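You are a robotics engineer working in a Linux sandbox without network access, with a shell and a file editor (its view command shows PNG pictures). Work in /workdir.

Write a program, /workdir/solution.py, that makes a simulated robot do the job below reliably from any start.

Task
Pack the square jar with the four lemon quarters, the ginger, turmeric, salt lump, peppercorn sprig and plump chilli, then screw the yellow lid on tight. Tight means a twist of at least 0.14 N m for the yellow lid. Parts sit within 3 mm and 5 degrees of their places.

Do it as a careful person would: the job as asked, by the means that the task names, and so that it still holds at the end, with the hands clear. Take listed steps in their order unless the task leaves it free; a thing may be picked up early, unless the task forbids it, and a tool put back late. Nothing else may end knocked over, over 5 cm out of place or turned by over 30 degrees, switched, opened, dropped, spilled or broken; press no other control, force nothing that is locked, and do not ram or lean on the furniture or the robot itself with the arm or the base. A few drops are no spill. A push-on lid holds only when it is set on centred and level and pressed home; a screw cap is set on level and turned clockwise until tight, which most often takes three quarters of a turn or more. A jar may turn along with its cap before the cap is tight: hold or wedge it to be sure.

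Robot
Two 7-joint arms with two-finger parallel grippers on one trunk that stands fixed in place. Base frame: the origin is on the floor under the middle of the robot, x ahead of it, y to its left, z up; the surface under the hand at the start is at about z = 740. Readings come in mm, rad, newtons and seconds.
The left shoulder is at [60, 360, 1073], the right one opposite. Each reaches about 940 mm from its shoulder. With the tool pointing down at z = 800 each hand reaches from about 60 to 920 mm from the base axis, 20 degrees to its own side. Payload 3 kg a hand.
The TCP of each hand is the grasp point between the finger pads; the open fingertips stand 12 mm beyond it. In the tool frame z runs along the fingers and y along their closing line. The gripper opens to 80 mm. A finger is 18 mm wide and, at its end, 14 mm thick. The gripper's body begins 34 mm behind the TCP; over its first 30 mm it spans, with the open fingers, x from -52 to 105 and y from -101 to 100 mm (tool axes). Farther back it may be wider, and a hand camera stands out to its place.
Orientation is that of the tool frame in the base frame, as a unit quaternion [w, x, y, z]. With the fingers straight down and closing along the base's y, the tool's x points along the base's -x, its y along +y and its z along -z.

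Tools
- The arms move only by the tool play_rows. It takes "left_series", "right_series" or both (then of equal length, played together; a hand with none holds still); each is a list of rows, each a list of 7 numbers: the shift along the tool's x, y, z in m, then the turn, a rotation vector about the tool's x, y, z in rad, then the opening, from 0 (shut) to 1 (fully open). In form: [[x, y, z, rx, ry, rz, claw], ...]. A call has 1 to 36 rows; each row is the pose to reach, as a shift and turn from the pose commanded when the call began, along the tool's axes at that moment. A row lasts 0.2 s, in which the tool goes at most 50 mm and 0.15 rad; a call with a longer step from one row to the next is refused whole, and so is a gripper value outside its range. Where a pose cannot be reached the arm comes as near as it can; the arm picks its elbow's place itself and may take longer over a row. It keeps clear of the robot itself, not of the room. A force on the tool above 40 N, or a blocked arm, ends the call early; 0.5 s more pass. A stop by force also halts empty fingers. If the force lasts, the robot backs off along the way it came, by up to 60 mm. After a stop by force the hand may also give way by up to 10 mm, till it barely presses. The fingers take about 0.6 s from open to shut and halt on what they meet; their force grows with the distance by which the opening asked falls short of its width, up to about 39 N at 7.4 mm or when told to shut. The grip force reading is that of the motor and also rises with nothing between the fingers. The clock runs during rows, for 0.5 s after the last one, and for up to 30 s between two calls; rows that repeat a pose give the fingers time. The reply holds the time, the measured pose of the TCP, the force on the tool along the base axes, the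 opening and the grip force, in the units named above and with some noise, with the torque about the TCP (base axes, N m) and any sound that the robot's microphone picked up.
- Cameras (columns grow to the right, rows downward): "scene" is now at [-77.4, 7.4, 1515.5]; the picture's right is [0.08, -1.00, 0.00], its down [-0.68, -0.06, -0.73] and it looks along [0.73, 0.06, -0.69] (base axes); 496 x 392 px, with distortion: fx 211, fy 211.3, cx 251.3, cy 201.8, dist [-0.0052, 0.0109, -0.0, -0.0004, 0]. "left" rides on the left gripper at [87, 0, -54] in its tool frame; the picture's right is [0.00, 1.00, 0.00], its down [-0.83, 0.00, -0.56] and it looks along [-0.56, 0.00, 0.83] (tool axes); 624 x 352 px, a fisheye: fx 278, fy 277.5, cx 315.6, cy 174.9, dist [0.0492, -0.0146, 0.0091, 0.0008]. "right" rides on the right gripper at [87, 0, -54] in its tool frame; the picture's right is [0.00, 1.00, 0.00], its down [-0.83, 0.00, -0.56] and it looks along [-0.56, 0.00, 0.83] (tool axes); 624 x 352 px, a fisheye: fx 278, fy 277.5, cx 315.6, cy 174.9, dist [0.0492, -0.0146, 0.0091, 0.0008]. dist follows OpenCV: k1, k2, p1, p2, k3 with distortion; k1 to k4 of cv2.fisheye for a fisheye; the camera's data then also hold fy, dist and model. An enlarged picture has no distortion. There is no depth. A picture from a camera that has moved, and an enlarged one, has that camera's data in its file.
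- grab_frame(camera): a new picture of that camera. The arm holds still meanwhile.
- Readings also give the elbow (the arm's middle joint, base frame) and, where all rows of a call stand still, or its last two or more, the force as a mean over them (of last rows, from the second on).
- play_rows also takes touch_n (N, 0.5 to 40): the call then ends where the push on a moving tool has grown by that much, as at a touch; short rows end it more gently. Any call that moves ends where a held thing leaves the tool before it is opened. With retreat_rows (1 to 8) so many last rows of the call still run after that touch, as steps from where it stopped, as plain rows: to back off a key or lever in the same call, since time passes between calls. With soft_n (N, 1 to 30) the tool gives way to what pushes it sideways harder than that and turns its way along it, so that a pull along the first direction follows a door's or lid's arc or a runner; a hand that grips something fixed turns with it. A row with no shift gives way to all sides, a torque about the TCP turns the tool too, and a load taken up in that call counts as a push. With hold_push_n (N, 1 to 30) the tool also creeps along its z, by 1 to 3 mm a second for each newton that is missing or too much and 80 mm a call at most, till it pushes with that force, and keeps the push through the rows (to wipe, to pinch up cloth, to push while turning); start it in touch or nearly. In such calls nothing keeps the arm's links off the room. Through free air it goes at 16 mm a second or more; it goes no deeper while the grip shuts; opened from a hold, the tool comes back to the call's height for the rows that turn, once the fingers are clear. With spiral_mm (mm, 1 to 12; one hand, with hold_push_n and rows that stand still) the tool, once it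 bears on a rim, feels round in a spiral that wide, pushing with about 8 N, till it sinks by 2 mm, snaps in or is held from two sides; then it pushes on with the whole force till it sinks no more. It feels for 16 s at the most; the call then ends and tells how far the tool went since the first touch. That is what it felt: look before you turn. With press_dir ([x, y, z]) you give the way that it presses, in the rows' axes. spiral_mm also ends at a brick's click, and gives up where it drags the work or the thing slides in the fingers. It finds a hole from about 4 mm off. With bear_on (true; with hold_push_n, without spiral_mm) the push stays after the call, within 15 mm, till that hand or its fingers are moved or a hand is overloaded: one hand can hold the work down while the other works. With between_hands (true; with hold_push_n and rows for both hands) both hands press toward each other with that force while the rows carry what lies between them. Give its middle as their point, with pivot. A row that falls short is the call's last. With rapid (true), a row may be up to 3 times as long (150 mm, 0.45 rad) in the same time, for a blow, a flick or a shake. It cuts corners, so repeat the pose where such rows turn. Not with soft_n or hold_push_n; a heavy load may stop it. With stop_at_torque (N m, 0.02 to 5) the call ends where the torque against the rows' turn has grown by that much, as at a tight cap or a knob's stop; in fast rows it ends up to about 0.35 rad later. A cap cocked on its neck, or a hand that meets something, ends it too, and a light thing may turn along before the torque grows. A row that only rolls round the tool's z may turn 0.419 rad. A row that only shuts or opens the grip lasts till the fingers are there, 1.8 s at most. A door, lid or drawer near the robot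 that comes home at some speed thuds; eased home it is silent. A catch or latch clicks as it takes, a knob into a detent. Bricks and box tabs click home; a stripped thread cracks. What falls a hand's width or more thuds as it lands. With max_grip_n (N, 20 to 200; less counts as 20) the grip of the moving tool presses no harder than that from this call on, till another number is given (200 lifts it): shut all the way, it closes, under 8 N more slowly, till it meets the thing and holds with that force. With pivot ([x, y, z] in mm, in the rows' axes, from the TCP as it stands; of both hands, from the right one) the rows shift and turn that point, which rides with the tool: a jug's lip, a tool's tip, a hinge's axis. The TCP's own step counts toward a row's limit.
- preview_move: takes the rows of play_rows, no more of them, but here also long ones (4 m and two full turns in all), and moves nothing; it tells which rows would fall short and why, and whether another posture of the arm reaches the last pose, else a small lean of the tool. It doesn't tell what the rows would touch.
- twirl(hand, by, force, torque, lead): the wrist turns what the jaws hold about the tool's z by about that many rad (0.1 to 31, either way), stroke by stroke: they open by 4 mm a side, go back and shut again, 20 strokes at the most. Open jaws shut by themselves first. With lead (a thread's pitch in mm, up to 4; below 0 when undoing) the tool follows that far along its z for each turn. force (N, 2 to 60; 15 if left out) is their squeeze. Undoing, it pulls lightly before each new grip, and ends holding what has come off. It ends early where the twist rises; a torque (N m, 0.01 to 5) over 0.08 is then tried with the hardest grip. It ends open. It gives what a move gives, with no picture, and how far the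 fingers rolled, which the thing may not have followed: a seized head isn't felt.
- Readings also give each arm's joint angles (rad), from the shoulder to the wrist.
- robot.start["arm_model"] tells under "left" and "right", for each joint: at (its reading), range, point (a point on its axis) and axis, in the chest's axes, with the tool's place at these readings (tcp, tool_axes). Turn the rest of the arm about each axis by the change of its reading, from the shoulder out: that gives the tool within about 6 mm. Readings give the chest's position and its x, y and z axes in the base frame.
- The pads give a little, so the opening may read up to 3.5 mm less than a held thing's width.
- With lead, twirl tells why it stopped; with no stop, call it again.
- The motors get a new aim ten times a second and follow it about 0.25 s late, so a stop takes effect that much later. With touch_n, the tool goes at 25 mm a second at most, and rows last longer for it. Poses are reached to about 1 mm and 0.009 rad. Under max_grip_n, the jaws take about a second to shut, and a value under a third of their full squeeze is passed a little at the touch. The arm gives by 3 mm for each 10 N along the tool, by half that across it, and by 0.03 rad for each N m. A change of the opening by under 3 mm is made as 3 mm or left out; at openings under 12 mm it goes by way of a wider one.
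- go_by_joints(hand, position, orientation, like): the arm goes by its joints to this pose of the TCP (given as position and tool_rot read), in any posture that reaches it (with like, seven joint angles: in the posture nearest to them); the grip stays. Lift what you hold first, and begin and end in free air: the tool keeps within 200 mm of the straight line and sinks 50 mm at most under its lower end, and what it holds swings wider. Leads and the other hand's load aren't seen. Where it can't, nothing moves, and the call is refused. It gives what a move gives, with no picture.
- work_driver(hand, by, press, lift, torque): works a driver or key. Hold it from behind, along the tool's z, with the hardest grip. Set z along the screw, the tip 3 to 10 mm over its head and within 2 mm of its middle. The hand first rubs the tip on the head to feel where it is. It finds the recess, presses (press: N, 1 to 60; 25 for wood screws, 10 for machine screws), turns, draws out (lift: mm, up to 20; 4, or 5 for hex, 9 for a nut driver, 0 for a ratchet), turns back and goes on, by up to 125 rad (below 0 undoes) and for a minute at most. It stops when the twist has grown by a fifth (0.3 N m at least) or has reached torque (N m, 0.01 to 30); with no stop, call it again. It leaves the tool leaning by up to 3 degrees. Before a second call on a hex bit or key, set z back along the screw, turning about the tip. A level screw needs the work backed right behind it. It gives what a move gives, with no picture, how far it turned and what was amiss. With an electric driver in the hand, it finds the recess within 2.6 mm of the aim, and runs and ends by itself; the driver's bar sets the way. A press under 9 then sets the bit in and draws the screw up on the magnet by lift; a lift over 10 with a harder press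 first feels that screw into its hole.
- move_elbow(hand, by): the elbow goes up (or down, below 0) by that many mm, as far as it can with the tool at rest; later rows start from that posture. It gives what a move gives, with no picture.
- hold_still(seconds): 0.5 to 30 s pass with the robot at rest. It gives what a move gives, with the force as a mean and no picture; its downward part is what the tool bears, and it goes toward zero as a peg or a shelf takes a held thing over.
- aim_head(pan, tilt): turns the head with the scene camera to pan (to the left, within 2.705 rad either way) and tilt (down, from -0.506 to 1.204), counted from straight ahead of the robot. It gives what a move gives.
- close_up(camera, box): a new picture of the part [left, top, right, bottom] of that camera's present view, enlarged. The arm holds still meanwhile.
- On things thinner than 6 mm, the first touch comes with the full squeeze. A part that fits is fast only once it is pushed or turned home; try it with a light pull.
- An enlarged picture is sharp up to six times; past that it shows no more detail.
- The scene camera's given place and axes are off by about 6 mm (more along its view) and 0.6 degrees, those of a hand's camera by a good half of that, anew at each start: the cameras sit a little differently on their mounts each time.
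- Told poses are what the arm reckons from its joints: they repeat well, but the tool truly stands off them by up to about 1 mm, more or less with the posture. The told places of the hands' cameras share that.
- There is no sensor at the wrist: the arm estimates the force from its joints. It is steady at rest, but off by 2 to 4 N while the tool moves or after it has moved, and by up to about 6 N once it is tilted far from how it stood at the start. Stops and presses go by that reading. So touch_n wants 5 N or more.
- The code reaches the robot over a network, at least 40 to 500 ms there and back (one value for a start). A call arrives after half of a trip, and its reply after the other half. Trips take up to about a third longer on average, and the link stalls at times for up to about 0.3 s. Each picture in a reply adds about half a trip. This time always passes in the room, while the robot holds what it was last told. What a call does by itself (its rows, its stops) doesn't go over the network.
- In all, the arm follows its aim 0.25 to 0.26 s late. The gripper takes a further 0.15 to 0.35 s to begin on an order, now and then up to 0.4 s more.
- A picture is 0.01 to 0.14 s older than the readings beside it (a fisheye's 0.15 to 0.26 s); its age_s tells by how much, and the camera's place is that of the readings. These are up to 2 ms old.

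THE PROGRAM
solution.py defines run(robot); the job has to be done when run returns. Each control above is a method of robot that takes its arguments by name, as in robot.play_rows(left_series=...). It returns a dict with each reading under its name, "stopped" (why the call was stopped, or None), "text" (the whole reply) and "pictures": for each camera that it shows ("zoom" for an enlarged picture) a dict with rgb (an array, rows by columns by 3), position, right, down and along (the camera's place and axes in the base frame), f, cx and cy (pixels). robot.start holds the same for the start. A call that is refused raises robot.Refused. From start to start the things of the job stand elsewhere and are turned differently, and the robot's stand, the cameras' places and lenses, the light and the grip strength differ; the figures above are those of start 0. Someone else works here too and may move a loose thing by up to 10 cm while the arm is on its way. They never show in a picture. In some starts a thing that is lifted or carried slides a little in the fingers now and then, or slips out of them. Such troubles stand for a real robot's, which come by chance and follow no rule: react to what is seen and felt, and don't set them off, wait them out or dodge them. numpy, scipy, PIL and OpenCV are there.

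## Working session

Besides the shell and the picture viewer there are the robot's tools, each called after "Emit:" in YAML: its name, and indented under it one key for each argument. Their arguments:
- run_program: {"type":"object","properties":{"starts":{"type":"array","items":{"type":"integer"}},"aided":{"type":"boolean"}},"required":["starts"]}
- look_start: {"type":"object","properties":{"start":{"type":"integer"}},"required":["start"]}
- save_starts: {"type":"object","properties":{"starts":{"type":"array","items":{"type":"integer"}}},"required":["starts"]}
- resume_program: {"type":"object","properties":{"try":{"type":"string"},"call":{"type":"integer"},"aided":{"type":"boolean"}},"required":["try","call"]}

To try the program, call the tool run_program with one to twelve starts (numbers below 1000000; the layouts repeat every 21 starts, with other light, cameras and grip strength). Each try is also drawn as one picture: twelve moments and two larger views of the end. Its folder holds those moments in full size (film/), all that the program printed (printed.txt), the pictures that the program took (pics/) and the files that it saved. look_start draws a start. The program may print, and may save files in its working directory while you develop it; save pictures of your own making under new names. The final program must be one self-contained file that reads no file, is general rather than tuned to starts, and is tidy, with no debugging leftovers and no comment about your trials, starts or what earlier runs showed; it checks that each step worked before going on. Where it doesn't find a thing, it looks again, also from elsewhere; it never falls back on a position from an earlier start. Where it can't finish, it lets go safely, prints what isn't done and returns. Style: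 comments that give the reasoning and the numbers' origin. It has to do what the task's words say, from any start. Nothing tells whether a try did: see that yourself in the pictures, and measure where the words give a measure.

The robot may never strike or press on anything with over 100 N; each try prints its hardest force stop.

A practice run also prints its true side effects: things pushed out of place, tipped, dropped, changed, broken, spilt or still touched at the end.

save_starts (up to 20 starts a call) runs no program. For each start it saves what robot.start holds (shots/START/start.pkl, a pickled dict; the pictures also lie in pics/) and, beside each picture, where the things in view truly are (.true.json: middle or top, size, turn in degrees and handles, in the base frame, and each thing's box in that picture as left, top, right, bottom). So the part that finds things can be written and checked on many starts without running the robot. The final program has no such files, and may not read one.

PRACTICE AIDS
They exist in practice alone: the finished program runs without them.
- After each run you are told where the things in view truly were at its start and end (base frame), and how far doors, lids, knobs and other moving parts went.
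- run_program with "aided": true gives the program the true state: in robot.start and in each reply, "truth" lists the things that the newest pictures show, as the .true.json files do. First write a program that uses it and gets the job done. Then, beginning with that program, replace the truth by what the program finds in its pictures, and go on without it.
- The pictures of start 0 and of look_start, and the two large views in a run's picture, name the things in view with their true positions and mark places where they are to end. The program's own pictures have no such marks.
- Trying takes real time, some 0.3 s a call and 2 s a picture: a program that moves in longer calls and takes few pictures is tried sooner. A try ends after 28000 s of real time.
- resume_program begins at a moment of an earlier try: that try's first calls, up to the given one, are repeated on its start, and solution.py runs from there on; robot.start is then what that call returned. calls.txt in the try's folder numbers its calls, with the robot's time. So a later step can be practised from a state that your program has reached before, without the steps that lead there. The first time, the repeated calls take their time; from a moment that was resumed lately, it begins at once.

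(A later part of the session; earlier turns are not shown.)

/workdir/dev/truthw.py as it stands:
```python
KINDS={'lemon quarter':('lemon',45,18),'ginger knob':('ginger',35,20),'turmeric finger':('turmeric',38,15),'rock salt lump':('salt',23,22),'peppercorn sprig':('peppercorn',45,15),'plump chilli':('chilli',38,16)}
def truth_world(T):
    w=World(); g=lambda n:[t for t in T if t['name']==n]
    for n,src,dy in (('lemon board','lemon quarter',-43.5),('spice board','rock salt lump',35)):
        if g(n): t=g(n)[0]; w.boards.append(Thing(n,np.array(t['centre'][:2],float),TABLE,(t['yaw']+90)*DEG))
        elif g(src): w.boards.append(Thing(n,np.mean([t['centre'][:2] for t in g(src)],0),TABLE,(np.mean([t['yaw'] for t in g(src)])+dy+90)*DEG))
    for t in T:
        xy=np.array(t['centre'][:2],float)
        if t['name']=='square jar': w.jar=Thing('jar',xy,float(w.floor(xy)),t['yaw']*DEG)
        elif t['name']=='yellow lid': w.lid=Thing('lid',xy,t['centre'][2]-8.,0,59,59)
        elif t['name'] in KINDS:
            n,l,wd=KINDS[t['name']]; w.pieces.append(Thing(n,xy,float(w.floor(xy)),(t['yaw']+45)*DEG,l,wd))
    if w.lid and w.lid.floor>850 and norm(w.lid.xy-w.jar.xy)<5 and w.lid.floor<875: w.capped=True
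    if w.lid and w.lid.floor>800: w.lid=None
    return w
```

```bash
cd /workdir && cat src/a_head.py && cat src/d_job.py
```

```text
"""Pack a square jar with nine pieces of fruit and spice and screw its lid on.

The pieces are as long as the jar's mouth is wide, so each is gripped with the hand
leaning one way and let go with it leaning the other: it enters end first. The hand
is 200 mm wide and the jar is taller than the fingers are long, so the jar is set
aside where it is in the way, and put back at the end. One hand holds the jar while
the other turns the lid. Lengths are in mm and angles in rad, in the base frame.
"""
from collections import Counter
from dataclasses import dataclass, field
from functools import cached_property

import cv2
import numpy as np
from scipy import ndimage, optimize
from scipy.spatial import cKDTree
from scipy.spatial.transform import Rotation

DEG = np.pi / 180
UP = np.array([0.0, 0.0, 1.0])
HANDS = ("left", "right")

# Sizes of the things, measured in pictures from the hand cameras.
TABLE = 740.0
BOARD_HALF, BOARD_THICK = np.array([110.0, 85.0]), 10.0
RIM = TABLE + 128                    # height of the jar's mouth, which is 43 wide
JAR_HALF, JAR_CORNER = 29.0, 37.0    # from its axis to a side, and to a rounded corner
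LID_RADIUS, LID_HEIGHT = 28.6, 16.0
SEATED, CAPPED = RIM - 9, RIM - 11   # the lid's lower edge, resting on the thread and half on
PIECE_HEIGHT = 19.0                  # the tallest; the flattest is 15
SIZES = {"lemon": (45, 18), "ginger": (35, 20), "turmeric": (38, 15), "salt": (23, 22),
         "peppercorn": (45, 15), "chilli": (38, 16)}
WANTED = {"lemon": 4, "ginger": 1, "turmeric": 1, "salt": 1, "peppercorn": 1, "chilli": 1}

# The part of the table that is searched: all of it that an arm can reach.
AREA = (520.0, 1040.0, -220.0, 560.0)
PIECE_AREA = (535.0, 1020.0, -205.0, 550.0)
# From this height the hand, and what it holds, passes over the jar even where a
# move by joints sags.
TRANSIT = RIM + 95


class Trouble(Exception):
    """A step went wrong; looking again and retrying may mend it."""


@dataclass
class Thing:
    """Something that lies or stands on the table."""
    name: str
    xy: np.ndarray
    floor: float = TABLE     # height of what it rests on
    angle: float = 0.0       # direction of its long axis, or of a side
    length: float = 0.0
    width: float = 0.0
    doubt: float = 0.0       # ranks the sightings of one thing


@dataclass
class World:
    """What was last seen on the table."""
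    jar: Thing = None
    lid: Thing = None        # while it lies on the table
    capped: bool = False     # the lid is on the jar
    pieces: list = field(default_factory=list)
    boards: list = field(default_factory=list)

    def board_gap(self, xy):
        """Distance to the nearest board's edge, below zero on a board."""
        gap = np.full(np.shape(xy)[:-1], 1e3)
        for board in self.boards:
            out = np.abs((xy - board.xy) @ turn2(board.angle)) - BOARD_HALF
            gap = np.minimum(gap, norm(np.maximum(out, 0)) + np.minimum(out.max(-1), 0))
        return gap

    def floor(self, xy, margin=0.0):
        return TABLE + BOARD_THICK * (self.board_gap(xy) < margin)

    def height(self, xy, margin, ignore=None):
        """Top of whatever, apart from the jar, lies within margin of these points."""
        top = self.floor(xy, margin)
        for thing in self.pieces + [self.lid]:
            if thing is None or thing is ignore:
                continue
            local = np.abs((xy - thing.xy) @ turn2(thing.angle))
            local[..., 0] = np.maximum(local[..., 0] - (thing.length - thing.width) / 2, 0)
            tall = LID_HEIGHT if thing is self.lid else PIECE_HEIGHT
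            near = norm(local) < thing.width / 2 + margin
            top = np.where(near, np.maximum(top, thing.floor + tall), top)
        return top


def norm(v):
    return np.linalg.norm(v, axis=-1)


def heading(angle):
    return np.stack([np.cos(angle), np.sin(angle)], -1)


def azimuth(v):
    return np.arctan2(v[..., 1], v[..., 0])


def turn2(angle):
    c, s = np.cos(angle), np.sin(angle)
    return np.array([[c, -s], [s, c]])


def wrap(angle, period=2 * np.pi):
    return (angle + period / 2) % period - period / 2


def at(xy, z):
    """Points in space from places on the table and heights."""
    xy, z = np.asarray(xy, float), np.asarray(z, float)[..., None]
    shape = np.broadcast_shapes(xy.shape[:-1], z.shape[:-1])
    return np.concatenate([np.broadcast_to(xy, shape + (2,)), np.broadcast_to(z, shape + (1,))], -1)


def tool_axes(facing, lean=0.0):
    """The tool's axes with its camera's side toward the direction `facing` and the
    fingers swung by `lean` from straight down toward that side (the camera rises)."""
    angles = np.stack(np.broadcast_arrays(facing, np.negative(lean)), -1)
    return Rotation.from_euler("ZY", angles).as_matrix() * [1, -1, -1]


def tip_drop(lean):
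    """How far a fingertip's lowest corner is under the TCP (12 beyond it, 18 wide)."""
    return 12 * np.cos(lean) + 9 * np.abs(np.sin(lean))


def combinations(*values):
    return [v.ravel() for v in np.meshgrid(*values, indexing="ij")]



# ---------------------------------------------------------------- moving

@dataclass
class Load:
    """What a hand holds, and how it was gripped."""
    thing: Thing
    pose: Pose
    width: float         # the opening that the grip read
    aim: np.ndarray      # in the tool's frame, the point that has to meet the mouth's middle
    lean: float          # the lean at which it lies as it lay on the table


class Hand:
    """One arm and its camera. Each move is checked against the pose read afterwards."""

    def __init__(self, job, name):
        self.job, self.name, self.arm = job, name, Arm(name, job.reading)
        self.opening, self.station = 80.0, None
        self.mount, self.tilt = None, np.zeros(3)
        self.mount = find_mount(self.view(job.reading))

    def read(self, what):
        return np.array(self.job.reading[f"{self.name}_{what}"], float)

    @property
    def p(self):
        return self.read("position")

    @property
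    def rot(self):
        return Rotation.from_quat(self.read("tool_rot"), scalar_first=True).as_matrix()

    @property
    def width(self):
        return float(self.read("gripper_width"))

    @property
    def loaded(self):
        return self.job.load is not None and self.job.load.pose.hand == self.name

    def view(self, reply):
        return View(reply["pictures"][self.name], self.p, self.rot, self.width, self.loaded, self.mount, self.tilt)

    def look(self):
        return self.view(self.job.call("grab_frame", camera=self.name))

    def play(self, steps, **limits):
        """Plays rows of shift (mm) and turn in the tool's frame; tells if they were stopped."""
        rows = [[*(np.array(step[:3]) / 1000).tolist(), *map(float, step[3:]), self.opening / 80] for step in steps]
        return bool(self.job.call("play_rows", **{f"{self.name}_series": rows}, **limits)["stopped"])

    def step_to(self, p, rot):
        return np.r_[self.rot.T @ (p - self.p), Rotation.from_matrix(self.rot.T @ rot).as_rotvec()]

    def slide(self, p, rot=None, step=30.0, **limits):
        """Goes straight to a pose; tells if a touch stopped it."""
        self.station = None
        whole = self.step_to(p, self.rot if rot is None else rot)
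        count = int(min(max(norm(whole[:3]) / step, norm(whole[3:]) / 0.12), 35)) + 1
        if self.play(np.linspace(0, whole, count + 1)[1:], **limits):
            return True
        if norm(p - self.p) > 6:
            raise Trouble(f"the {self.name} arm fell short")
        return False

    def lower(self, p, rot=None):
        """Goes slowly to a pose that should be free. 8 N is twice the force's error."""
        start = self.p
        if self.slide(p, rot, touch_n=8):
            self.slide(start, step=10)
            raise Trouble(f"the {self.name} hand touched something")

    def rise(self):
        if self.p[2] < TRANSIT - 5:
            self.slide(at(self.p[:2], TRANSIT))

    def travel(self, p, rot, like=None):
        """Goes by the joints, high over everything. The robot refuses some such moves
        with a load; rows then trace the same way."""
        self.rise()
        self.station = None
        q = self.arm.posture(p[None], rot[None])[0] if like is None else like[None]
        q = self.arm.solve(p[None], rot[None], q, 20)[0][0]
        quat = Rotation.from_matrix(rot).as_quat(scalar_first=True)
        try:
            self.job.call("go_by_joints", hand=self.name, position=p.tolist(), orientation=quat.tolist(), like=q.tolist())
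        except Trouble:
            start = self.read("joint angles")
            way = self.arm.forward(np.linspace(start, q, int(np.abs(q - start).max() / 0.6) + 2)[1:-1])
            for pose in [*zip(*way[:2]), (p, rot)]:
                if self.slide(*pose):
                    break
        if norm(self.step_to(p, rot) / [10, 10, 10, 0.1, 0.1, 0.1]) > 1:
            raise Trouble(f"the {self.name} arm did not arrive")

    def grip(self, opening, force=20):
        """20 N is the gentlest grip there is; 200 lifts the limit."""
        self.opening = float(np.clip(opening, 0, 80))
        self.play([np.zeros(6)], max_grip_n=force)


# ---------------------------------------------------------------- the job

# TCP, facing and lean of each hand where it waits, out of the other's way, where it
# sees the whole table from in front, and where it sees behind the jar.
STATIONS = {
    ("left", "wait"): ((480, 520, 1080), 125, -15), ("right", "wait"): ((480, -330, 1080), 225, -15),
    ("left", "front"): ((605, 270, 1100), 180, -5), ("right", "front"): ((605, -50, 1100), 180, -5),
    ("left", "over"): ((710, 270, 1040), 10, 20), ("right", "over"): ((710, -40, 1040), 0, 20),
}

# Within this turn the hand on the lid clears the camera of the hand that holds the jar.
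STROKE = 80 * DEG


class Job:
    def __init__(self, robot):
        self.robot, self.reading, self.load = robot, robot.start, None
        self.hands = {name: Hand(self, name) for name in HANDS}
        self.arms = {name: hand.arm for name, hand in self.hands.items()}
        self.world = World()
        self.packed = dict.fromkeys(WANTED, 0)
        self.home = None         # where the jar stood before it was set aside
        self.turned, self.tight = 0.0, False
        self.target, self.setbacks = None, []

    def call(self, control, **arguments):
        try:
            reply = getattr(self.robot, control)(**arguments)
        except self.robot.Refused as refusal:
            raise Trouble(f"{control} was refused: {refusal}") from None
        if "left_position" in reply:
            self.reading = reply
        return reply

    def send(self, name, station):
        hand = self.take(name) if station == "over" else self.hands[name]
        if hand.station != station:
            p, facing, lean = STATIONS[name, station]
            hand.travel(np.array(p, float), tool_axes(facing * DEG, lean * DEG))
            hand.station = station
        return hand

    def take(self, name):
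        """The hand that works next, with the other one out of its way."""
        self.send(HANDS[name == "left"], "wait")
        return self.hands[name]

    def approach(self, pose):
        hand = self.take(pose.hand)
        hand.travel(pose.above, pose.rot, pose.q)
        return hand

    def look_from(self, station):
        """A view from each hand, first from the one that is over the table."""
        views = {}
        for name in sorted(HANDS, key=lambda name: self.hands[name].station == "wait"):
            hand = self.send(name, station)
            if not hand.loaded and hand.opening < 80:
                hand.grip(80)        # out of the picture's middle
            views[name] = hand.look()
        return [views[name] for name in HANDS]

    def calibrate(self):
        """Measures each camera's tilt on the lid. If the cameras then disagree on the
        lid's place, it was moved meanwhile."""
        for _ in range(3):
            tilts, places = [], []
            for views in zip(self.look_from("over"), self.look_from("front")):
                lids = [find_lid(view, AREA, TABLE) for view in views]
                if all(lids):
                    tilts.append(find_tilt(views, [at(lid.xy, TABLE + LID_HEIGHT / 2) for lid in lids]))
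                    places.append((lids[0].xy + lids[1].xy) / 2)
            if len(tilts) == 2 and norm(np.array(tilts)).max() < 1.5 * DEG and norm(places[0] - places[1]) < 6:
                self.hands["left"].tilt, self.hands["right"].tilt = tilts
                return

    def failures(self, thing):
        """How often something has gone wrong with this thing at this place."""
        return sum(old.name == thing.name and norm(old.xy - thing.xy) < 8 for old in self.setbacks)

    def survey(self):
        """Looks at the table from in front; also from behind if that leaves something
        unseen, if the jar is at a new place, and before the jar is closed."""
        old, views = self.world, []
        for station in ("front", "over"):
            views += self.look_from(station)
            try:
                world = see_world(views, old)
            except Trouble:
                if station == "over":
                    raise
                continue
            world.pieces = [piece for piece in world.pieces
                            if self.failures(piece) < (5 if self.packed[piece.name] < WANTED[piece.name] else 2)]
            out = Counter(thing.name for thing in world.pieces + [self.load and self.load.thing] if thing)
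            known = old.jar is not None and norm(world.jar.xy - old.jar.xy) < 10
            world.jar.angle = old.jar.angle if known else jar_angle(views, world.jar.xy)
            if known and (self.load or world.capped or world.lid and out) and all(
                    out[name] + self.packed[name] >= count for name, count in WANTED.items()):
                break
        self.world = world

    def confirm(self, view, thing):
        """Where a close view shows the thing. If it is missed a second time at a place
        where the survey has shown it again since, the survey is believed."""
        self.target = thing
        seen = see_again(view, thing, self.world)
        if seen is None and not self.failures(thing):
            raise Trouble(f"the {thing.name} is no longer there")
        return seen or thing

    def check_load(self):
        if self.load and self.hands[self.load.pose.hand].width < 0.6 * self.load.width:
            name, self.load = self.load.thing.name, None
            raise Trouble(f"the {name} slipped out")

    def fetch(self, thing, pose):
        """Picks up a piece or the lid, after a last look from close by."""
        hand = self.approach(pose)
        hand.grip(pose.opening)
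        hand.lower(pose.p + 70 * UP, pose.rot)
        seen = self.confirm(hand.look(), thing)
        p = at(seen.xy, pose.p[2])
        hand.slide(p + 30 * UP, pose.rot)
        hand.lower(p, pose.rot)
        hand.grip(0)
        if not 0.5 * thing.width < hand.width < thing.width + 12:
            raise Trouble(f"the fingers missed the {thing.name}")
        if thing.name == "lid":
            aim = at(hand.p[:2], thing.floor)
        else:
            # Most of the way from the middle to the end that will hang down.
            end = heading(pose.facing + wrap(seen.angle - pose.facing, np.pi))
            aim = at(seen.xy + end * (thing.length - thing.width) / 3, thing.floor + 8)
        self.load = Load(thing, pose, hand.width, hand.rot.T @ (aim - hand.p), pose.lean)
        hand.rise()
        self.check_load()

    def put_back(self):
        """Lays the load down where it came from."""
        pose = self.load.pose
        hand = self.approach(pose)
        hand.slide(pose.p, pose.rot, touch_n=6)
        self.load = None
        hand.grip(pose.opening)
        hand.rise()

    def drop_in(self):
        """Lets the piece go end first into the jar."""
        jar = self.world.jar
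        poses = mouth_poses(self.arms[self.load.pose.hand], self.world, self.load)
        if not poses:
            return self.put_back()
        pose = poses[self.failures(jar) % len(poses)]
        hand = self.take(pose.hand)
        # Less leant, the camera sees into the mouth; drawn back, the arm still reaches.
        hand.travel(pose.above + at(50 * heading(pose.facing), 0), tool_axes(pose.facing, -25 * DEG), pose.q)
        self.check_load()
        p = pose.p + at(self.confirm(hand.look(), jar).xy - jar.xy, 0)
        hand.slide(p + 35 * UP, pose.rot)
        hand.lower(p, pose.rot)
        self.check_load()
        self.packed[self.load.thing.name] += 1
        self.load = None
        hand.grip(hand.width + 16)
        hand.rise()

    def move_jar(self, spot):
        """Carries the jar by its neck, only just clear of what is on the way."""
        world = self.world
        poses = [pose for arm in self.arms.values() for pose in neck_grips(arm, world, spot)]
        if not poses:
            raise Trouble("no hand can move the jar")
        pose = min(poses, key=lambda pose: pose.cost)
        hand = self.approach(pose)
        hand.grip(pose.opening)
        p = at(self.confirm(hand.look(), world.jar).xy, pose.p[2])
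        hand.slide(p + 35 * UP, pose.rot)
        hand.lower(p, pose.rot)
        hand.grip(0, 200)
        if self.home is None:
            self.home = world.jar.xy
        lift = path_height(world, spot) - TABLE + 6
        for goal, step in ((p + lift * UP, 5), (at(spot, p[2] + lift), 15)):
            if hand.width < 40:
                raise Trouble("the jar is not in the fingers")
            hand.slide(goal, step=step)
        if hand.slide(at(spot, p[2] - 1), touch_n=8):
            hand.slide(hand.p + 1.5 * UP)
        hand.grip(pose.opening)
        hand.rise()
        world.jar.xy = spot

    def set_lid(self):
        """Sets the lid on the neck, level even if it has slid in the fingers."""
        world, load, hand = self.world, self.load, self.hands["left"]
        aim, lean = find_held_lid(hand.look(), load.aim, load.lean)
        print("held lid", aim - load.aim, (lean - load.lean) / DEG)
        if norm(aim - load.aim) > 3 or abs(lean - load.lean) > 3 * DEG:    # more than the fit's error
            load.aim, load.lean = aim, lean
        poses = lid_on_poses(hand.arm, world, load)
        if not poses:
            return self.put_back()
        pose = poses[0]
        self.approach(pose)
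        self.check_load()
        p = pose.p + at(self.confirm(hand.look(), world.jar).xy - world.jar.xy, 0)
        hand.slide(p + 30 * UP, pose.rot)
        hand.slide(p + 16 * UP, pose.rot)
        stopped = hand.slide(p - 4 * UP, pose.rot, step=1.0, touch_n=6)
        print("lid set", stopped, hand.p - p, hand.read("force"))
        self.load, self.turned = None, 0.0
        hand.grip(pose.opening)
        hand.rise()

    def stroke(self, hand):
        """Grips the lid and turns it, 10 degrees a second so that a stop comes in time.
        Tells how far it went before it came up firm, or None. 0.35 N m is twice the
        error of the torque that is read, and well over the 0.14 that is asked."""
        hand.grip(0)
        if abs(hand.width - 2 * LID_RADIUS) > 4:
            raise Trouble("the fingers missed the lid")
        idle = hand.read("ft_torque")[2]
        for angle in np.arange(10, STROKE / DEG + 1, 10) * DEG:
            stopped = hand.play([[0, 0, 0, 0, 0, min(i, 5) * 2 * DEG] for i in range(1, 8)], stop_at_torque=0.45)
            self.turned += 10 * DEG
            print("   turned %.0f twist %.2f" % (self.turned / DEG, hand.read("ft_torque")[2] - idle), stopped, hand.p, hand.read("force"), hand.width)
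            if stopped or hand.read("ft_torque")[2] - idle > 0.35:
                return angle
        return None

    def screw(self):
        """One hand holds the jar; the other turns the lid till it comes up firm, and
        does so at once again with a fresh grip."""
        world, hand = self.world, self.hands["left"]
        holds = holding_poses(self.arms["right"], world)
        if not holds:
            raise Trouble("the jar cannot be held where it stands")
        hold, holder = holds[0], self.approach(holds[0])
        before = hold.p + at(self.confirm(holder.look(), world.jar).xy - world.jar.xy, 0)
        holder.lower(before, hold.rot)
        try:
            holder.lower(before + at(BACK_OFF * heading(hold.facing), 0), hold.rot)
            holder.grip(0, 200)
            if not 2 * JAR_HALF - 5 < holder.width < 2 * JAR_CORNER:
                raise Trouble("the fingers missed the jar")
            start = tool_axes(hold.facing + STROKE / 2)
            hand.travel(at(world.jar.xy, TRANSIT), start)
            hand.grip(74)
            p = at(self.confirm(hand.look(), world.jar).xy, RIM + 4)
            hand.lower(p, start)
            was_firm = False
            while not self.tight and self.turned < 4 * np.pi:
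                firm = self.stroke(hand)
                self.tight, was_firm = was_firm and firm is not None and firm < 25 * DEG, firm is not None
                hand.grip(74)
                hand.slide(p, start)
        finally:
            hand.grip(80)
            self.send("left", "wait")
            holder.grip(80)
            holder.slide(before, hold.rot, step=10)
            holder.rise()

    def step(self):
        """Looks, and does whatever comes next; tells when nothing is left."""
        self.target = None
        self.survey()
        self.check_load()
        world = self.world
        if self.tight:
            if self.home is None or norm(world.jar.xy - self.home) < 25:
                return True
            self.move_jar(self.home)
        elif world.capped:
            self.screw()
        elif self.load is None:
            things = sorted(world.pieces, key=lambda piece: (self.failures(piece) > 1, list(WANTED).index(piece.name), piece.xy[0]))
            things += [world.lid] if world.lid else []
            if not things:
                raise Trouble("the lid is not in sight")
            self.target = things[0]
            pose, spot = choose_step(self.arms, world, things)
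            if pose:
                self.fetch(things[0], pose)
            elif spot is not None:
                self.move_jar(spot)
            else:
                raise Trouble(f"no grip reaches the {things[0].name}")
        if self.load:
            self.set_lid() if self.load.thing.name == "lid" else self.drop_in()
        return False

    def recover(self):
        for hand in self.hands.values():
            if not hand.loaded and hand.opening < hand.width + 10:
                hand.grip(hand.width + 16)
            hand.rise()

    def work(self):
        self.calibrate()
        for _ in range(30):
            try:
                if self.step():
                    break
            except Trouble as trouble:
                print("Trying again:", trouble)
                self.setbacks += [self.target] if self.target else []
                self.recover()
        for name in HANDS:
            self.send(name, "wait")


def run(robot):
    Job(robot).work()
```

```bash
cd /workdir && cat src/c_plan.py && cat dev/aid.py && cat dev/build.sh
```

```text
# ---------------------------------------------------------------- reach and room

def box_points(x, y, z, step=12):
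    ticks = [np.linspace(a, b, int(np.ceil((b - a) / step)) + 1) for a, b in (x, y, z)]
    points = np.stack(combinations(*ticks), -1)
    return points[((points == points.min(0)) | (points == points.max(0))).any(1)]


# The hand in its own frame, as the other hand's camera shows it: body, the box on
# its back, camera, the camera's bracket, and the wrist's last link with its handle.
HAND_POINTS = np.vstack([
    box_points((-21, 21), (-103, 103), (-107, -34), 15),
    box_points((-53, -28), (-16, 16), (-80, -42)),
    box_points((72, 108), (-15, 15), (-78, -47)),
    box_points((28, 72), (-5, 5), (-95, -72)),
    box_points((-44, 44), (-88, 60), (-165, -107), 30)])


def finger_points(opening):
    """The fingers' ends, 14 mm thick, and their knuckles, 25 mm thick."""
    one = np.vstack([box_points((-9, 9), (0, 14), (-7, 12), 9),
                     box_points((-10, 10), (14, 25), (-34, -22))]) + [0, opening / 2, 0]
    return np.vstack([one, one * [1, -1, 1]])


class Arm:
    """Kinematics of one arm, for many postures at once."""

    # Elbow up and half bent, wrist straight: far from every limit.
    EASY = np.array([0.0, 0.7, 0.0, 1.5, 0.0, 0.7, -0.8])
    STRETCHED = 0.56    # the elbow is straight at 0.47; this leaves 1 mm of reach

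    def __init__(self, name, reading):
        self.name, model = name, reading["arm_model"][name]
        chest, axes = np.array(reading["chest position"]), np.array(reading["chest axes"])
        self.zero = np.array(model["at"])
        self.low, self.high = np.array(model["range"]).T + [[0.04], [-0.04]]
        self.low[3] = self.STRETCHED
        self.points = np.array(model["point"]) @ axes + chest
        self.axes = np.array(model["axis"]) @ axes
        self.axes /= norm(self.axes)[:, None]
        self.cross = np.cross(np.eye(3), self.axes[:, None])
        self.tcp = np.array(model["tcp"]) @ axes + chest
        self.tool = (np.array(model["tool_axes"]) @ axes).T
        self.shoulder = self.points[0, :2]
        self.mirror = np.sign(self.axes[0, 2])

    def forward(self, q):
        """TCP, tool axes, and each joint's point and axis."""
        rot, shift = np.tile(np.eye(3), (len(q), 1, 1)), np.zeros((len(q), 3))
        points, axes = np.empty((2, len(q), 7, 3))
        for i, k in enumerate(self.cross):
            angle = (q[:, i] - self.zero[i])[:, None, None]
            points[:, i], axes[:, i] = rot @ self.points[i] + shift, rot @ self.axes[i]
            rot = rot @ (np.eye(3) + np.sin(angle) * k + (1 - np.cos(angle)) * k @ k)
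            shift = points[:, i] - rot @ self.points[i]
        return rot @ self.tcp + shift, rot @ self.tool, points, axes

    def solve(self, p, rot, q, steps):
        """Least joint motion toward the poses, which is how the robot follows rows.
        Gives the postures and what is left of the error (300 mm count as 1 rad)."""
        q, free = q.copy(), np.ones(q.shape)
        for _ in range(steps):
            here, tool, points, axes = self.forward(q)
            twist = Rotation.from_matrix(rot @ tool.transpose(0, 2, 1)).as_rotvec()
            error = np.hstack([(p - here) / 300, twist])
            jac = np.dstack([np.cross(axes, here[:, None] - points) / 300, axes]) * free[..., None]
            gram = jac.transpose(0, 2, 1) @ jac + 1e-3 * np.eye(6)
            step = (jac @ np.linalg.solve(gram, error[..., None]))[..., 0]
            q += step * np.minimum(1, 0.3 / (np.abs(step).max(1, keepdims=True) + 1e-9))
            free = np.where((q < self.low) | (q > self.high), 0.2, 1.0)
            q = np.clip(q, self.low, self.high)
        return q, 300 * norm(error)

    def strain(self, q):
        """Grows near the joints' limits, at full stretch and with the elbow swung out."""
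        room = np.minimum(q - self.low, self.high - q)
        return (np.maximum(1 - room / 0.35, 0) ** 2).sum(1) + 0.3 * q[:, 2] ** 2 + 0.1 * q[:, 4] ** 2

    def posture(self, p, rot):
        """An elbow-up posture for each pose and its strain (infinite out of reach)."""
        toward = azimuth(p[:, :2] - self.shoulder)
        sideways = (rot[:, :2, 2] * heading(toward + np.pi / 2)).sum(1)
        q = np.tile(self.EASY, (len(p), 1))
        q[:, 0] = self.mirror * toward
        # Fingers that point ahead at more than 70 degrees need the forearm rolled over.
        q[:, 4] = np.where(rot[:, 2, 2] > -np.cos(70 * DEG), np.copysign(2, self.mirror * sideways), 0)
        _, tool, _, axes = self.forward(q)
        rest = tool.transpose(0, 2, 1) @ rot
        roll = np.arctan2(rest[:, 1, 0] - rest[:, 0, 1], rest[:, 0, 0] + rest[:, 1, 1])
        q[:, 6] += roll * (axes[:, 6] * tool[:, :, 2]).sum(1)
        q, error = self.solve(p, rot, np.clip(q, self.low, self.high), 45)
        return q, np.where(error < 0.5, self.strain(q), np.inf)

    def follow(self, p, rot, q, shift):
        """The postures after a straight shift of the tool, and whether it gets there."""
        good = np.ones(len(q), bool)
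        for part in np.linspace(0, 1, 5)[1:]:
            q, error = self.solve(p + part * shift, rot, q, 8)
            good &= error < 1
        return q, good

    def link_points(self, q):
        """The undersides of the forearm and wrist: 60 mm round their axes, and the
        wrist's housing, which stands out 130 mm to one side."""
        _, tool, points, axes = self.forward(q)
        elbow, wrist = points[:, 3], points[:, 5]
        middles = [wrist, wrist + 70 * self.mirror * axes[:, 5], points[:, 6] - 100 * tool[:, :, 2],
                   0.8 * wrist + 0.2 * elbow, 0.6 * wrist + 0.4 * elbow]
        ring = heading(np.arange(8) * np.pi / 4)
        shell = np.vstack([at(60 * ring, 0), at(42 * ring, -42), [[0, 0, -60]]])
        return (np.stack(middles, 1)[:, :, None] + shell).reshape(len(q), -1, 3)


@dataclass
class Pose:
    """One way to place a hand, with the posture that it is approached in from above."""
    hand: str
    p: np.ndarray
    facing: float
    lean: float
    q: np.ndarray
    cost: float
    low: np.ndarray      # where hand and arm are lower than the jar's top
    opening: float       # of the fingers on the way down

    @property
    def rot(self):
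        return tool_axes(self.facing, self.lean)

    @property
    def above(self):
        return at(self.p[:2], TRANSIT)

    def clears(self, spots):
        """Whether the jar could stand at these places; 6 mm for errors of sight."""
        return cKDTree(self.low).query(spots)[0] > JAR_CORNER + 6 if len(self.low) else np.ones(len(spots), bool)


def place_hand(arm, world, p, facing, lean, cost, opening=0.0, target=None):
    """Of the given poses, those that the arm reaches from above without touching
    anything that lies on the table, the best first."""
    p, rot = np.broadcast_to(p, (len(facing), 3)), tool_axes(facing, lean)
    opening = np.broadcast_to(opening, len(facing))
    q, strain = arm.posture(p, rot)
    high, good = arm.follow(p, rot, q, (TRANSIT - p[:, 2:]) * UP)
    links, poses = arm.link_points(q), []
    for i in np.flatnonzero(good & np.isfinite(strain)):
        body = np.vstack([HAND_POINTS @ rot[i].T + p[i], links[i]])
        fingers = finger_points(opening[i]) @ rot[i].T + p[i]
        low = body[body[:, 2] < TABLE + BOARD_THICK + PIECE_HEIGHT + 3]
        if ((low[:, 2] < world.height(low[:, :2], 6) + 3).any()
                or (fingers[:, 2] < world.height(fingers[:, :2], 2, ignore=target)).any()):
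            continue
        points = np.vstack([body, fingers])
        low = points[points[:, 2] < RIM + 4, :2]
        poses.append(Pose(arm.name, p[i], facing[i], lean[i], high[i], cost[i] + strain[i], low, opening[i]))
    return sorted(poses, key=lambda pose: pose.cost)


def piece_grips(arm, world, piece, askew=25 * DEG):
    """Grips across a piece's middle, fingertips 1.5 mm over what it lies on.

    Closing fingers square up a piece that is up to 25 degrees askew. The more the
    hand leans now, the more upright the piece can be let go; a lump fits any way."""
    lump = piece.length < 30
    steps = np.arange(-180, 180, 12) * DEG
    turn, lean = combinations(steps[lump | (np.abs(wrap(steps, np.pi)) <= askew)], np.array([10, 20, 30, 40]) * DEG)
    skew = np.abs(wrap(turn, np.pi))
    cost = (skew / (60 * DEG if lump else 18 * DEG)) ** 2 + ((lean - (15 if lump else 30) * DEG) / (15 * DEG)) ** 2
    opening = np.maximum(piece.width, piece.length * np.sin(skew) + piece.width * np.cos(skew) / 2) + 22
    p = at(piece.xy, piece.floor + 1.5 + tip_drop(lean))
    cost += np.abs(piece.xy[1] - arm.shoulder[1]) / 300     # each arm keeps to its side if it can
    return place_hand(arm, world, p, piece.angle + turn, lean, cost, opening, piece)


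def lid_grips(arm, world):
    """Grips across the lid, fingertips 2 mm over its lower edge; leaning only for reach."""
    facing, lean = combinations(np.arange(0, 360, 15) * DEG, np.array([0, 12, -12, 24, -24]) * DEG)
    p = at(world.lid.xy, world.lid.floor + 2 + tip_drop(lean))
    return place_hand(arm, world, p, facing, lean, np.abs(lean) / (6 * DEG), 2 * LID_RADIUS + 13, world.lid)


def neck_grips(arm, world, spot):
    """Grips on the jar's neck or lid from above, that reach the spot as well. The
    neck is 20 mm high; the fingertips stay 2 mm over the shoulder."""
    toward = azimuth(world.jar.xy - arm.shoulder)
    facing, lean = combinations(toward + np.array([150, 180, 210]) * DEG, np.array([0, -12, -24, -36]) * DEG)
    z = RIM - 18 + tip_drop(lean)
    here, there = (place_hand(arm, world, at(xy, z), facing, lean, np.abs(lean) / (12 * DEG), 76)
                   for xy in (world.jar.xy, spot))
    return [pose for pose in here if (pose.facing, pose.lean) in [(p.facing, p.lean) for p in there]]


def mouth_poses(arm, world, load):
    """Poses that hold a piece upright over the mouth, fingertips 4 mm over the rim."""
    turn, lean = combinations(np.arange(-45, 46, 15) * DEG, np.array([-20, -30, -40, -50]) * DEG)
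    facing = azimuth(world.jar.xy - arm.shoulder) + np.pi + turn
    tilt = load.lean - lean
    cost = (load.thing.length * np.cos(tilt) / 10) ** 2 + (turn / (45 * DEG)) ** 2 + (lean / (50 * DEG)) ** 2
    p = at(world.jar.xy - (tool_axes(facing, lean) @ load.aim)[:, :2], RIM + 4 + tip_drop(lean))
    return place_hand(arm, world, p, facing, lean, cost)


def lid_on_poses(arm, world, load):
    """Poses in which the lid rests level on the thread."""
    facing = np.arange(0, 360, 30) * DEG
    lean = np.full(len(facing), load.lean)
    p = at(world.jar.xy, SEATED) - tool_axes(facing, lean) @ load.aim
    return place_hand(arm, world, p, facing, lean, np.abs(wrap(facing - load.pose.facing)), load.pose.opening)


BACK_OFF = 45.0     # from holding the jar to having the fingertips 15 mm clear of it


def side_grip(spots, facing):
    """The holding hand lies almost level, so that the lid and the other hand stay free
    above it. 68 mm up, its back clears a board; 13 mm short of the jar's axis, its
    camera clears the turning hand."""
    return at(spots - 13 * heading(facing), TABLE + 68), 87 * DEG


def holding_poses(arm, world):
    """Poses square to a side of the jar and BACK_OFF short of holding it."""
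    facing = wrap(world.jar.angle + np.arange(4) * np.pi / 2)
    p, lean = side_grip(world.jar.xy, facing)
    poses = place_hand(arm, world, p - at(BACK_OFF * heading(facing), 0), facing, np.full(4, lean),
                       np.abs(facing - np.pi / 2), 80)
    return [pose for pose in poses
            if arm.follow(pose.above[None], pose.rot[None], pose.q[None], p[facing == pose.facing] - pose.above)[1][0]]


def reaches(arm, p, facing, lean):
    """Whether the arm reaches these poses, and 15 mm to spare."""
    p = p + 15 * at(heading(azimuth(p[:, :2] - arm.shoulder)), 0)
    return arm.posture(p, tool_axes(np.broadcast_to(facing, len(p)), lean))[1] < 2


def choose_step(arms, world, things):
    """How to pick up the first of these things: a grip, and a new spot for the jar if
    it is in the way or out of reach. That spot serves as many of the others, in their
    order, as any does, and is near and over clear table if it can be."""
    spots = np.stack(combinations(np.arange(600.0, 880, 12), np.arange(-60.0, 400, 12)), -1)
    spots = np.vstack([world.jar.xy, spots[world.height(spots, JAR_CORNER + 8) == TABLE]])
    toward = {name: azimuth(spots - arm.shoulder) for name, arm in arms.items()}
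    fills = {name: reaches(arm, at(spots, RIM + 20), toward[name] + np.pi, -50 * DEG) for name, arm in arms.items()}
    caps = reaches(arms["left"], at(spots, RIM), toward["left"] + np.pi, 0)
    sides = wrap(world.jar.angle + np.arange(4) * np.pi / 2)
    caps &= np.any([reaches(arms["right"], side_grip(spots, side)[0], side, 87 * DEG) for side in sides], 0)

    served, going = np.zeros(len(spots)), np.ones(len(spots), bool)
    for thing in things:
        if thing is world.lid:
            options = [(pose, caps) for pose in lid_grips(arms["left"], world)]
        else:
            options = [(pose, fills[name]) for name, arm in arms.items() for pose in piece_grips(arm, world, thing)]
        options = [(pose, usable & pose.clears(spots)) for pose, usable in options]
        if thing is things[0]:
            grips = [pose for pose, free in options if free[0]]
            if grips:
                return min(grips, key=lambda pose: pose.cost), None
        going &= np.any([free for _, free in options] + [np.zeros_like(going)], 0)
        served += going
    bumps = path_height(world, spots) - TABLE
    order = np.argsort(norm(spots - spots[0]) + 10 * bumps - 200 * served)
    for i in order[served[order] > 0][:20]:
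        if any(neck_grips(arm, world, spots[i]) for arm in arms.values()):
            return None, spots[i]
    return None, None


def path_height(world, spots):
    """The highest thing that the jar passes over on its way to each spot."""
    path = np.linspace(np.broadcast_to(world.jar.xy, np.shape(spots)), spots, 20)
    return world.height(path, JAR_HALF + 3).max(0)

# ======== development log (truth is only compared, never used)
import pickle, sys, time as _time
LOG=[]; TRUTH={}
np.set_printoptions(precision=1,suppress=True,linewidth=200)
def inside(t):
    j=TRUTH.get('square jar')
    return j and np.hypot(*(np.array(t['centre'])-j[0]['centre'])[:2])<30 and t['centre'][2]<845
def note_truth(job,reply):
    T=reply.get('truth')
    if T is None: return
    for n in {t['name'] for t in T}:
        new=[t for t in T if t['name']==n]
        if n!='lemon quarter':
            o=TRUTH.get(n)
            if o and not (n in KINDS and inside(new[0])) and np.linalg.norm(np.array(o[0]['centre'])-new[0]['centre'])>2.5 and (not job.load or KINDS.get(n,('lid',))[0]!=job.load.thing.name):
                print('   [%.0f] moved'%job.reading['time_s'],n,o[0]['centre'],'->',new[0]['centre'],'yaw',o[0]['yaw'],new[0]['yaw'],'tilt',new[0]['tilt'])
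            TRUTH[n]=new
        else:
            old=TRUTH.get(n,[])
            for t in new:
                if len(old)==4 and not inside(t) and min(np.linalg.norm(np.array(o['centre'])-t['centre']) for o in old)>2.5 and not job.load: print('   [%.0f] lemon at'%job.reading['time_s'],t['centre'],'tilt',t['tilt'])
            TRUTH[n]=new
def err(t):
    n={'jar':'square jar','lid':'yellow lid',**{v[0]:k for k,v in KINDS.items()}}[t.name]
    if n not in TRUTH: return '%s %s'%(t.name[:3],t.xy)
    c=min(TRUTH[n],key=lambda c:norm(c['centre'][:2]-t.xy)); e=norm(c['centre'][:2]-t.xy)
    return '%s %.1f'%(t.name[:3],e)+('/%.0f'%(wrap(t.angle-c['yaw']*DEG,np.pi/2)/DEG) if t.name=='jar' else '')+(' !!!%s'%t.xy if e>8 else '')
_call=Job.call
def call(self,control,**kw):
    r=_call(self,control,**kw)
    ex=[l for l in r['text'].split('\n') if 'heard' in l or 'reach' in l]
    names=[];f=sys._getframe(1)
    while f and len(names)<5: names.append(f.f_code.co_name); f=f.f_back
    if r['stopped'] or (ex and not(ex==['heard: thud'] and 'drop_in' in names and 'grip' in names)): print('   [%.0f]'%r.get('time_s',0),control,names[1:4],r['stopped'],ex)
    if control in('grab_frame','close_up'):
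        note_truth(self,r)
        for k,pic in r['pictures'].items():
            pic=dict(pic); pic['rgb']=cv2.imencode('.png',np.ascontiguousarray(pic['rgb']))[1]; h=self.hands[kw['camera']]
            LOG.append(dict(pic=pic,cam=kw['camera'],kind=k,tags=names,truth=r.get('truth'),all={k:list(v) for k,v in TRUTH.items()},reading={k:v for k,v in self.reading.items() if k not in('pictures','truth','text','arm_model')},station=h.station,cal=(h.mount,h.tilt),load=self.load.thing.name if self.load else None))
    return r
Job.call=call
def wrapm(name,before=None,after=None):
    f=getattr(Job,name)
    def g(self,*a):
        if before: print('[%.0f] #%d'%(self.reading['time_s'],len(LOG)),name,*before(self,*a))
        r=f(self,*a)
        if after: print('      ',name,*after(self,r,*a))
        return r
    setattr(Job,name,g)
wrapm('fetch',lambda s,t,p:(t.name,t.xy,p.hand,'facing %.0f lean %.0f cost %.1f'%(p.facing/DEG,p.lean/DEG,p.cost)),lambda s,r,t,p:('width',s.load.width,s.hands[p.hand].width))
wrapm('move_jar',lambda s,spot:(s.world.jar.xy,spot))
wrapm('put_back',lambda s:())
wrapm('screw',lambda s:())
wrapm('calibrate',None,lambda s,r:[(h.mount,h.tilt/DEG) for h in s.hands.values()])
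wrapm('confirm',None,lambda s,r,v,t:(err(r),'doubt %.2f'%r.doubt,'BELIEVED'*(r is t)))
wrapm('survey',None,lambda s,r:('#%d'%len(LOG),'capped'*s.world.capped,' | '.join(err(t) for t in [s.world.jar,s.world.lid]+s.world.pieces if t),'boards',['%.2f'%b.doubt for b in s.world.boards],'jar %.2f'%s.world.jar.doubt))
def main(job): job.work()
def run(robot):
    OUT=open('out.txt','w',buffering=1); keep=sys.stdout; sys.stdout=OUT; t0=_time.process_time()
    try:
        job=make(robot); note_truth(job,robot.start)
        main(job)
        print('end',job.reading['time_s'],'cpu %.0f'%(_time.process_time()-t0),[(t['name'][:6],t['centre'][2]) for v in TRUTH.values() for t in v if t['name'] in KINDS])
    finally:
        OUT.close(); sys.stdout=keep
        pickle.dump(LOG,open('log.pkl','wb'))
make=Job
#!/bin/bash
# build.sh dev [extra files] | final
cd /workdir
if [ "$1" = final ]; then cat src/a_head.py src/b_vision.py src/c_plan.py src/d_job.py > solution.py
else shift; cat src/a_head.py src/b_vision.py src/c_plan.py src/d_job.py dev/truthw.py dev/aid.py "$@" > solution.py; fi
python -c "import ast;ast.parse(open('solution.py').read())"; python -m pyflakes solution.py 2>/dev/null; wc -l solution.py
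```

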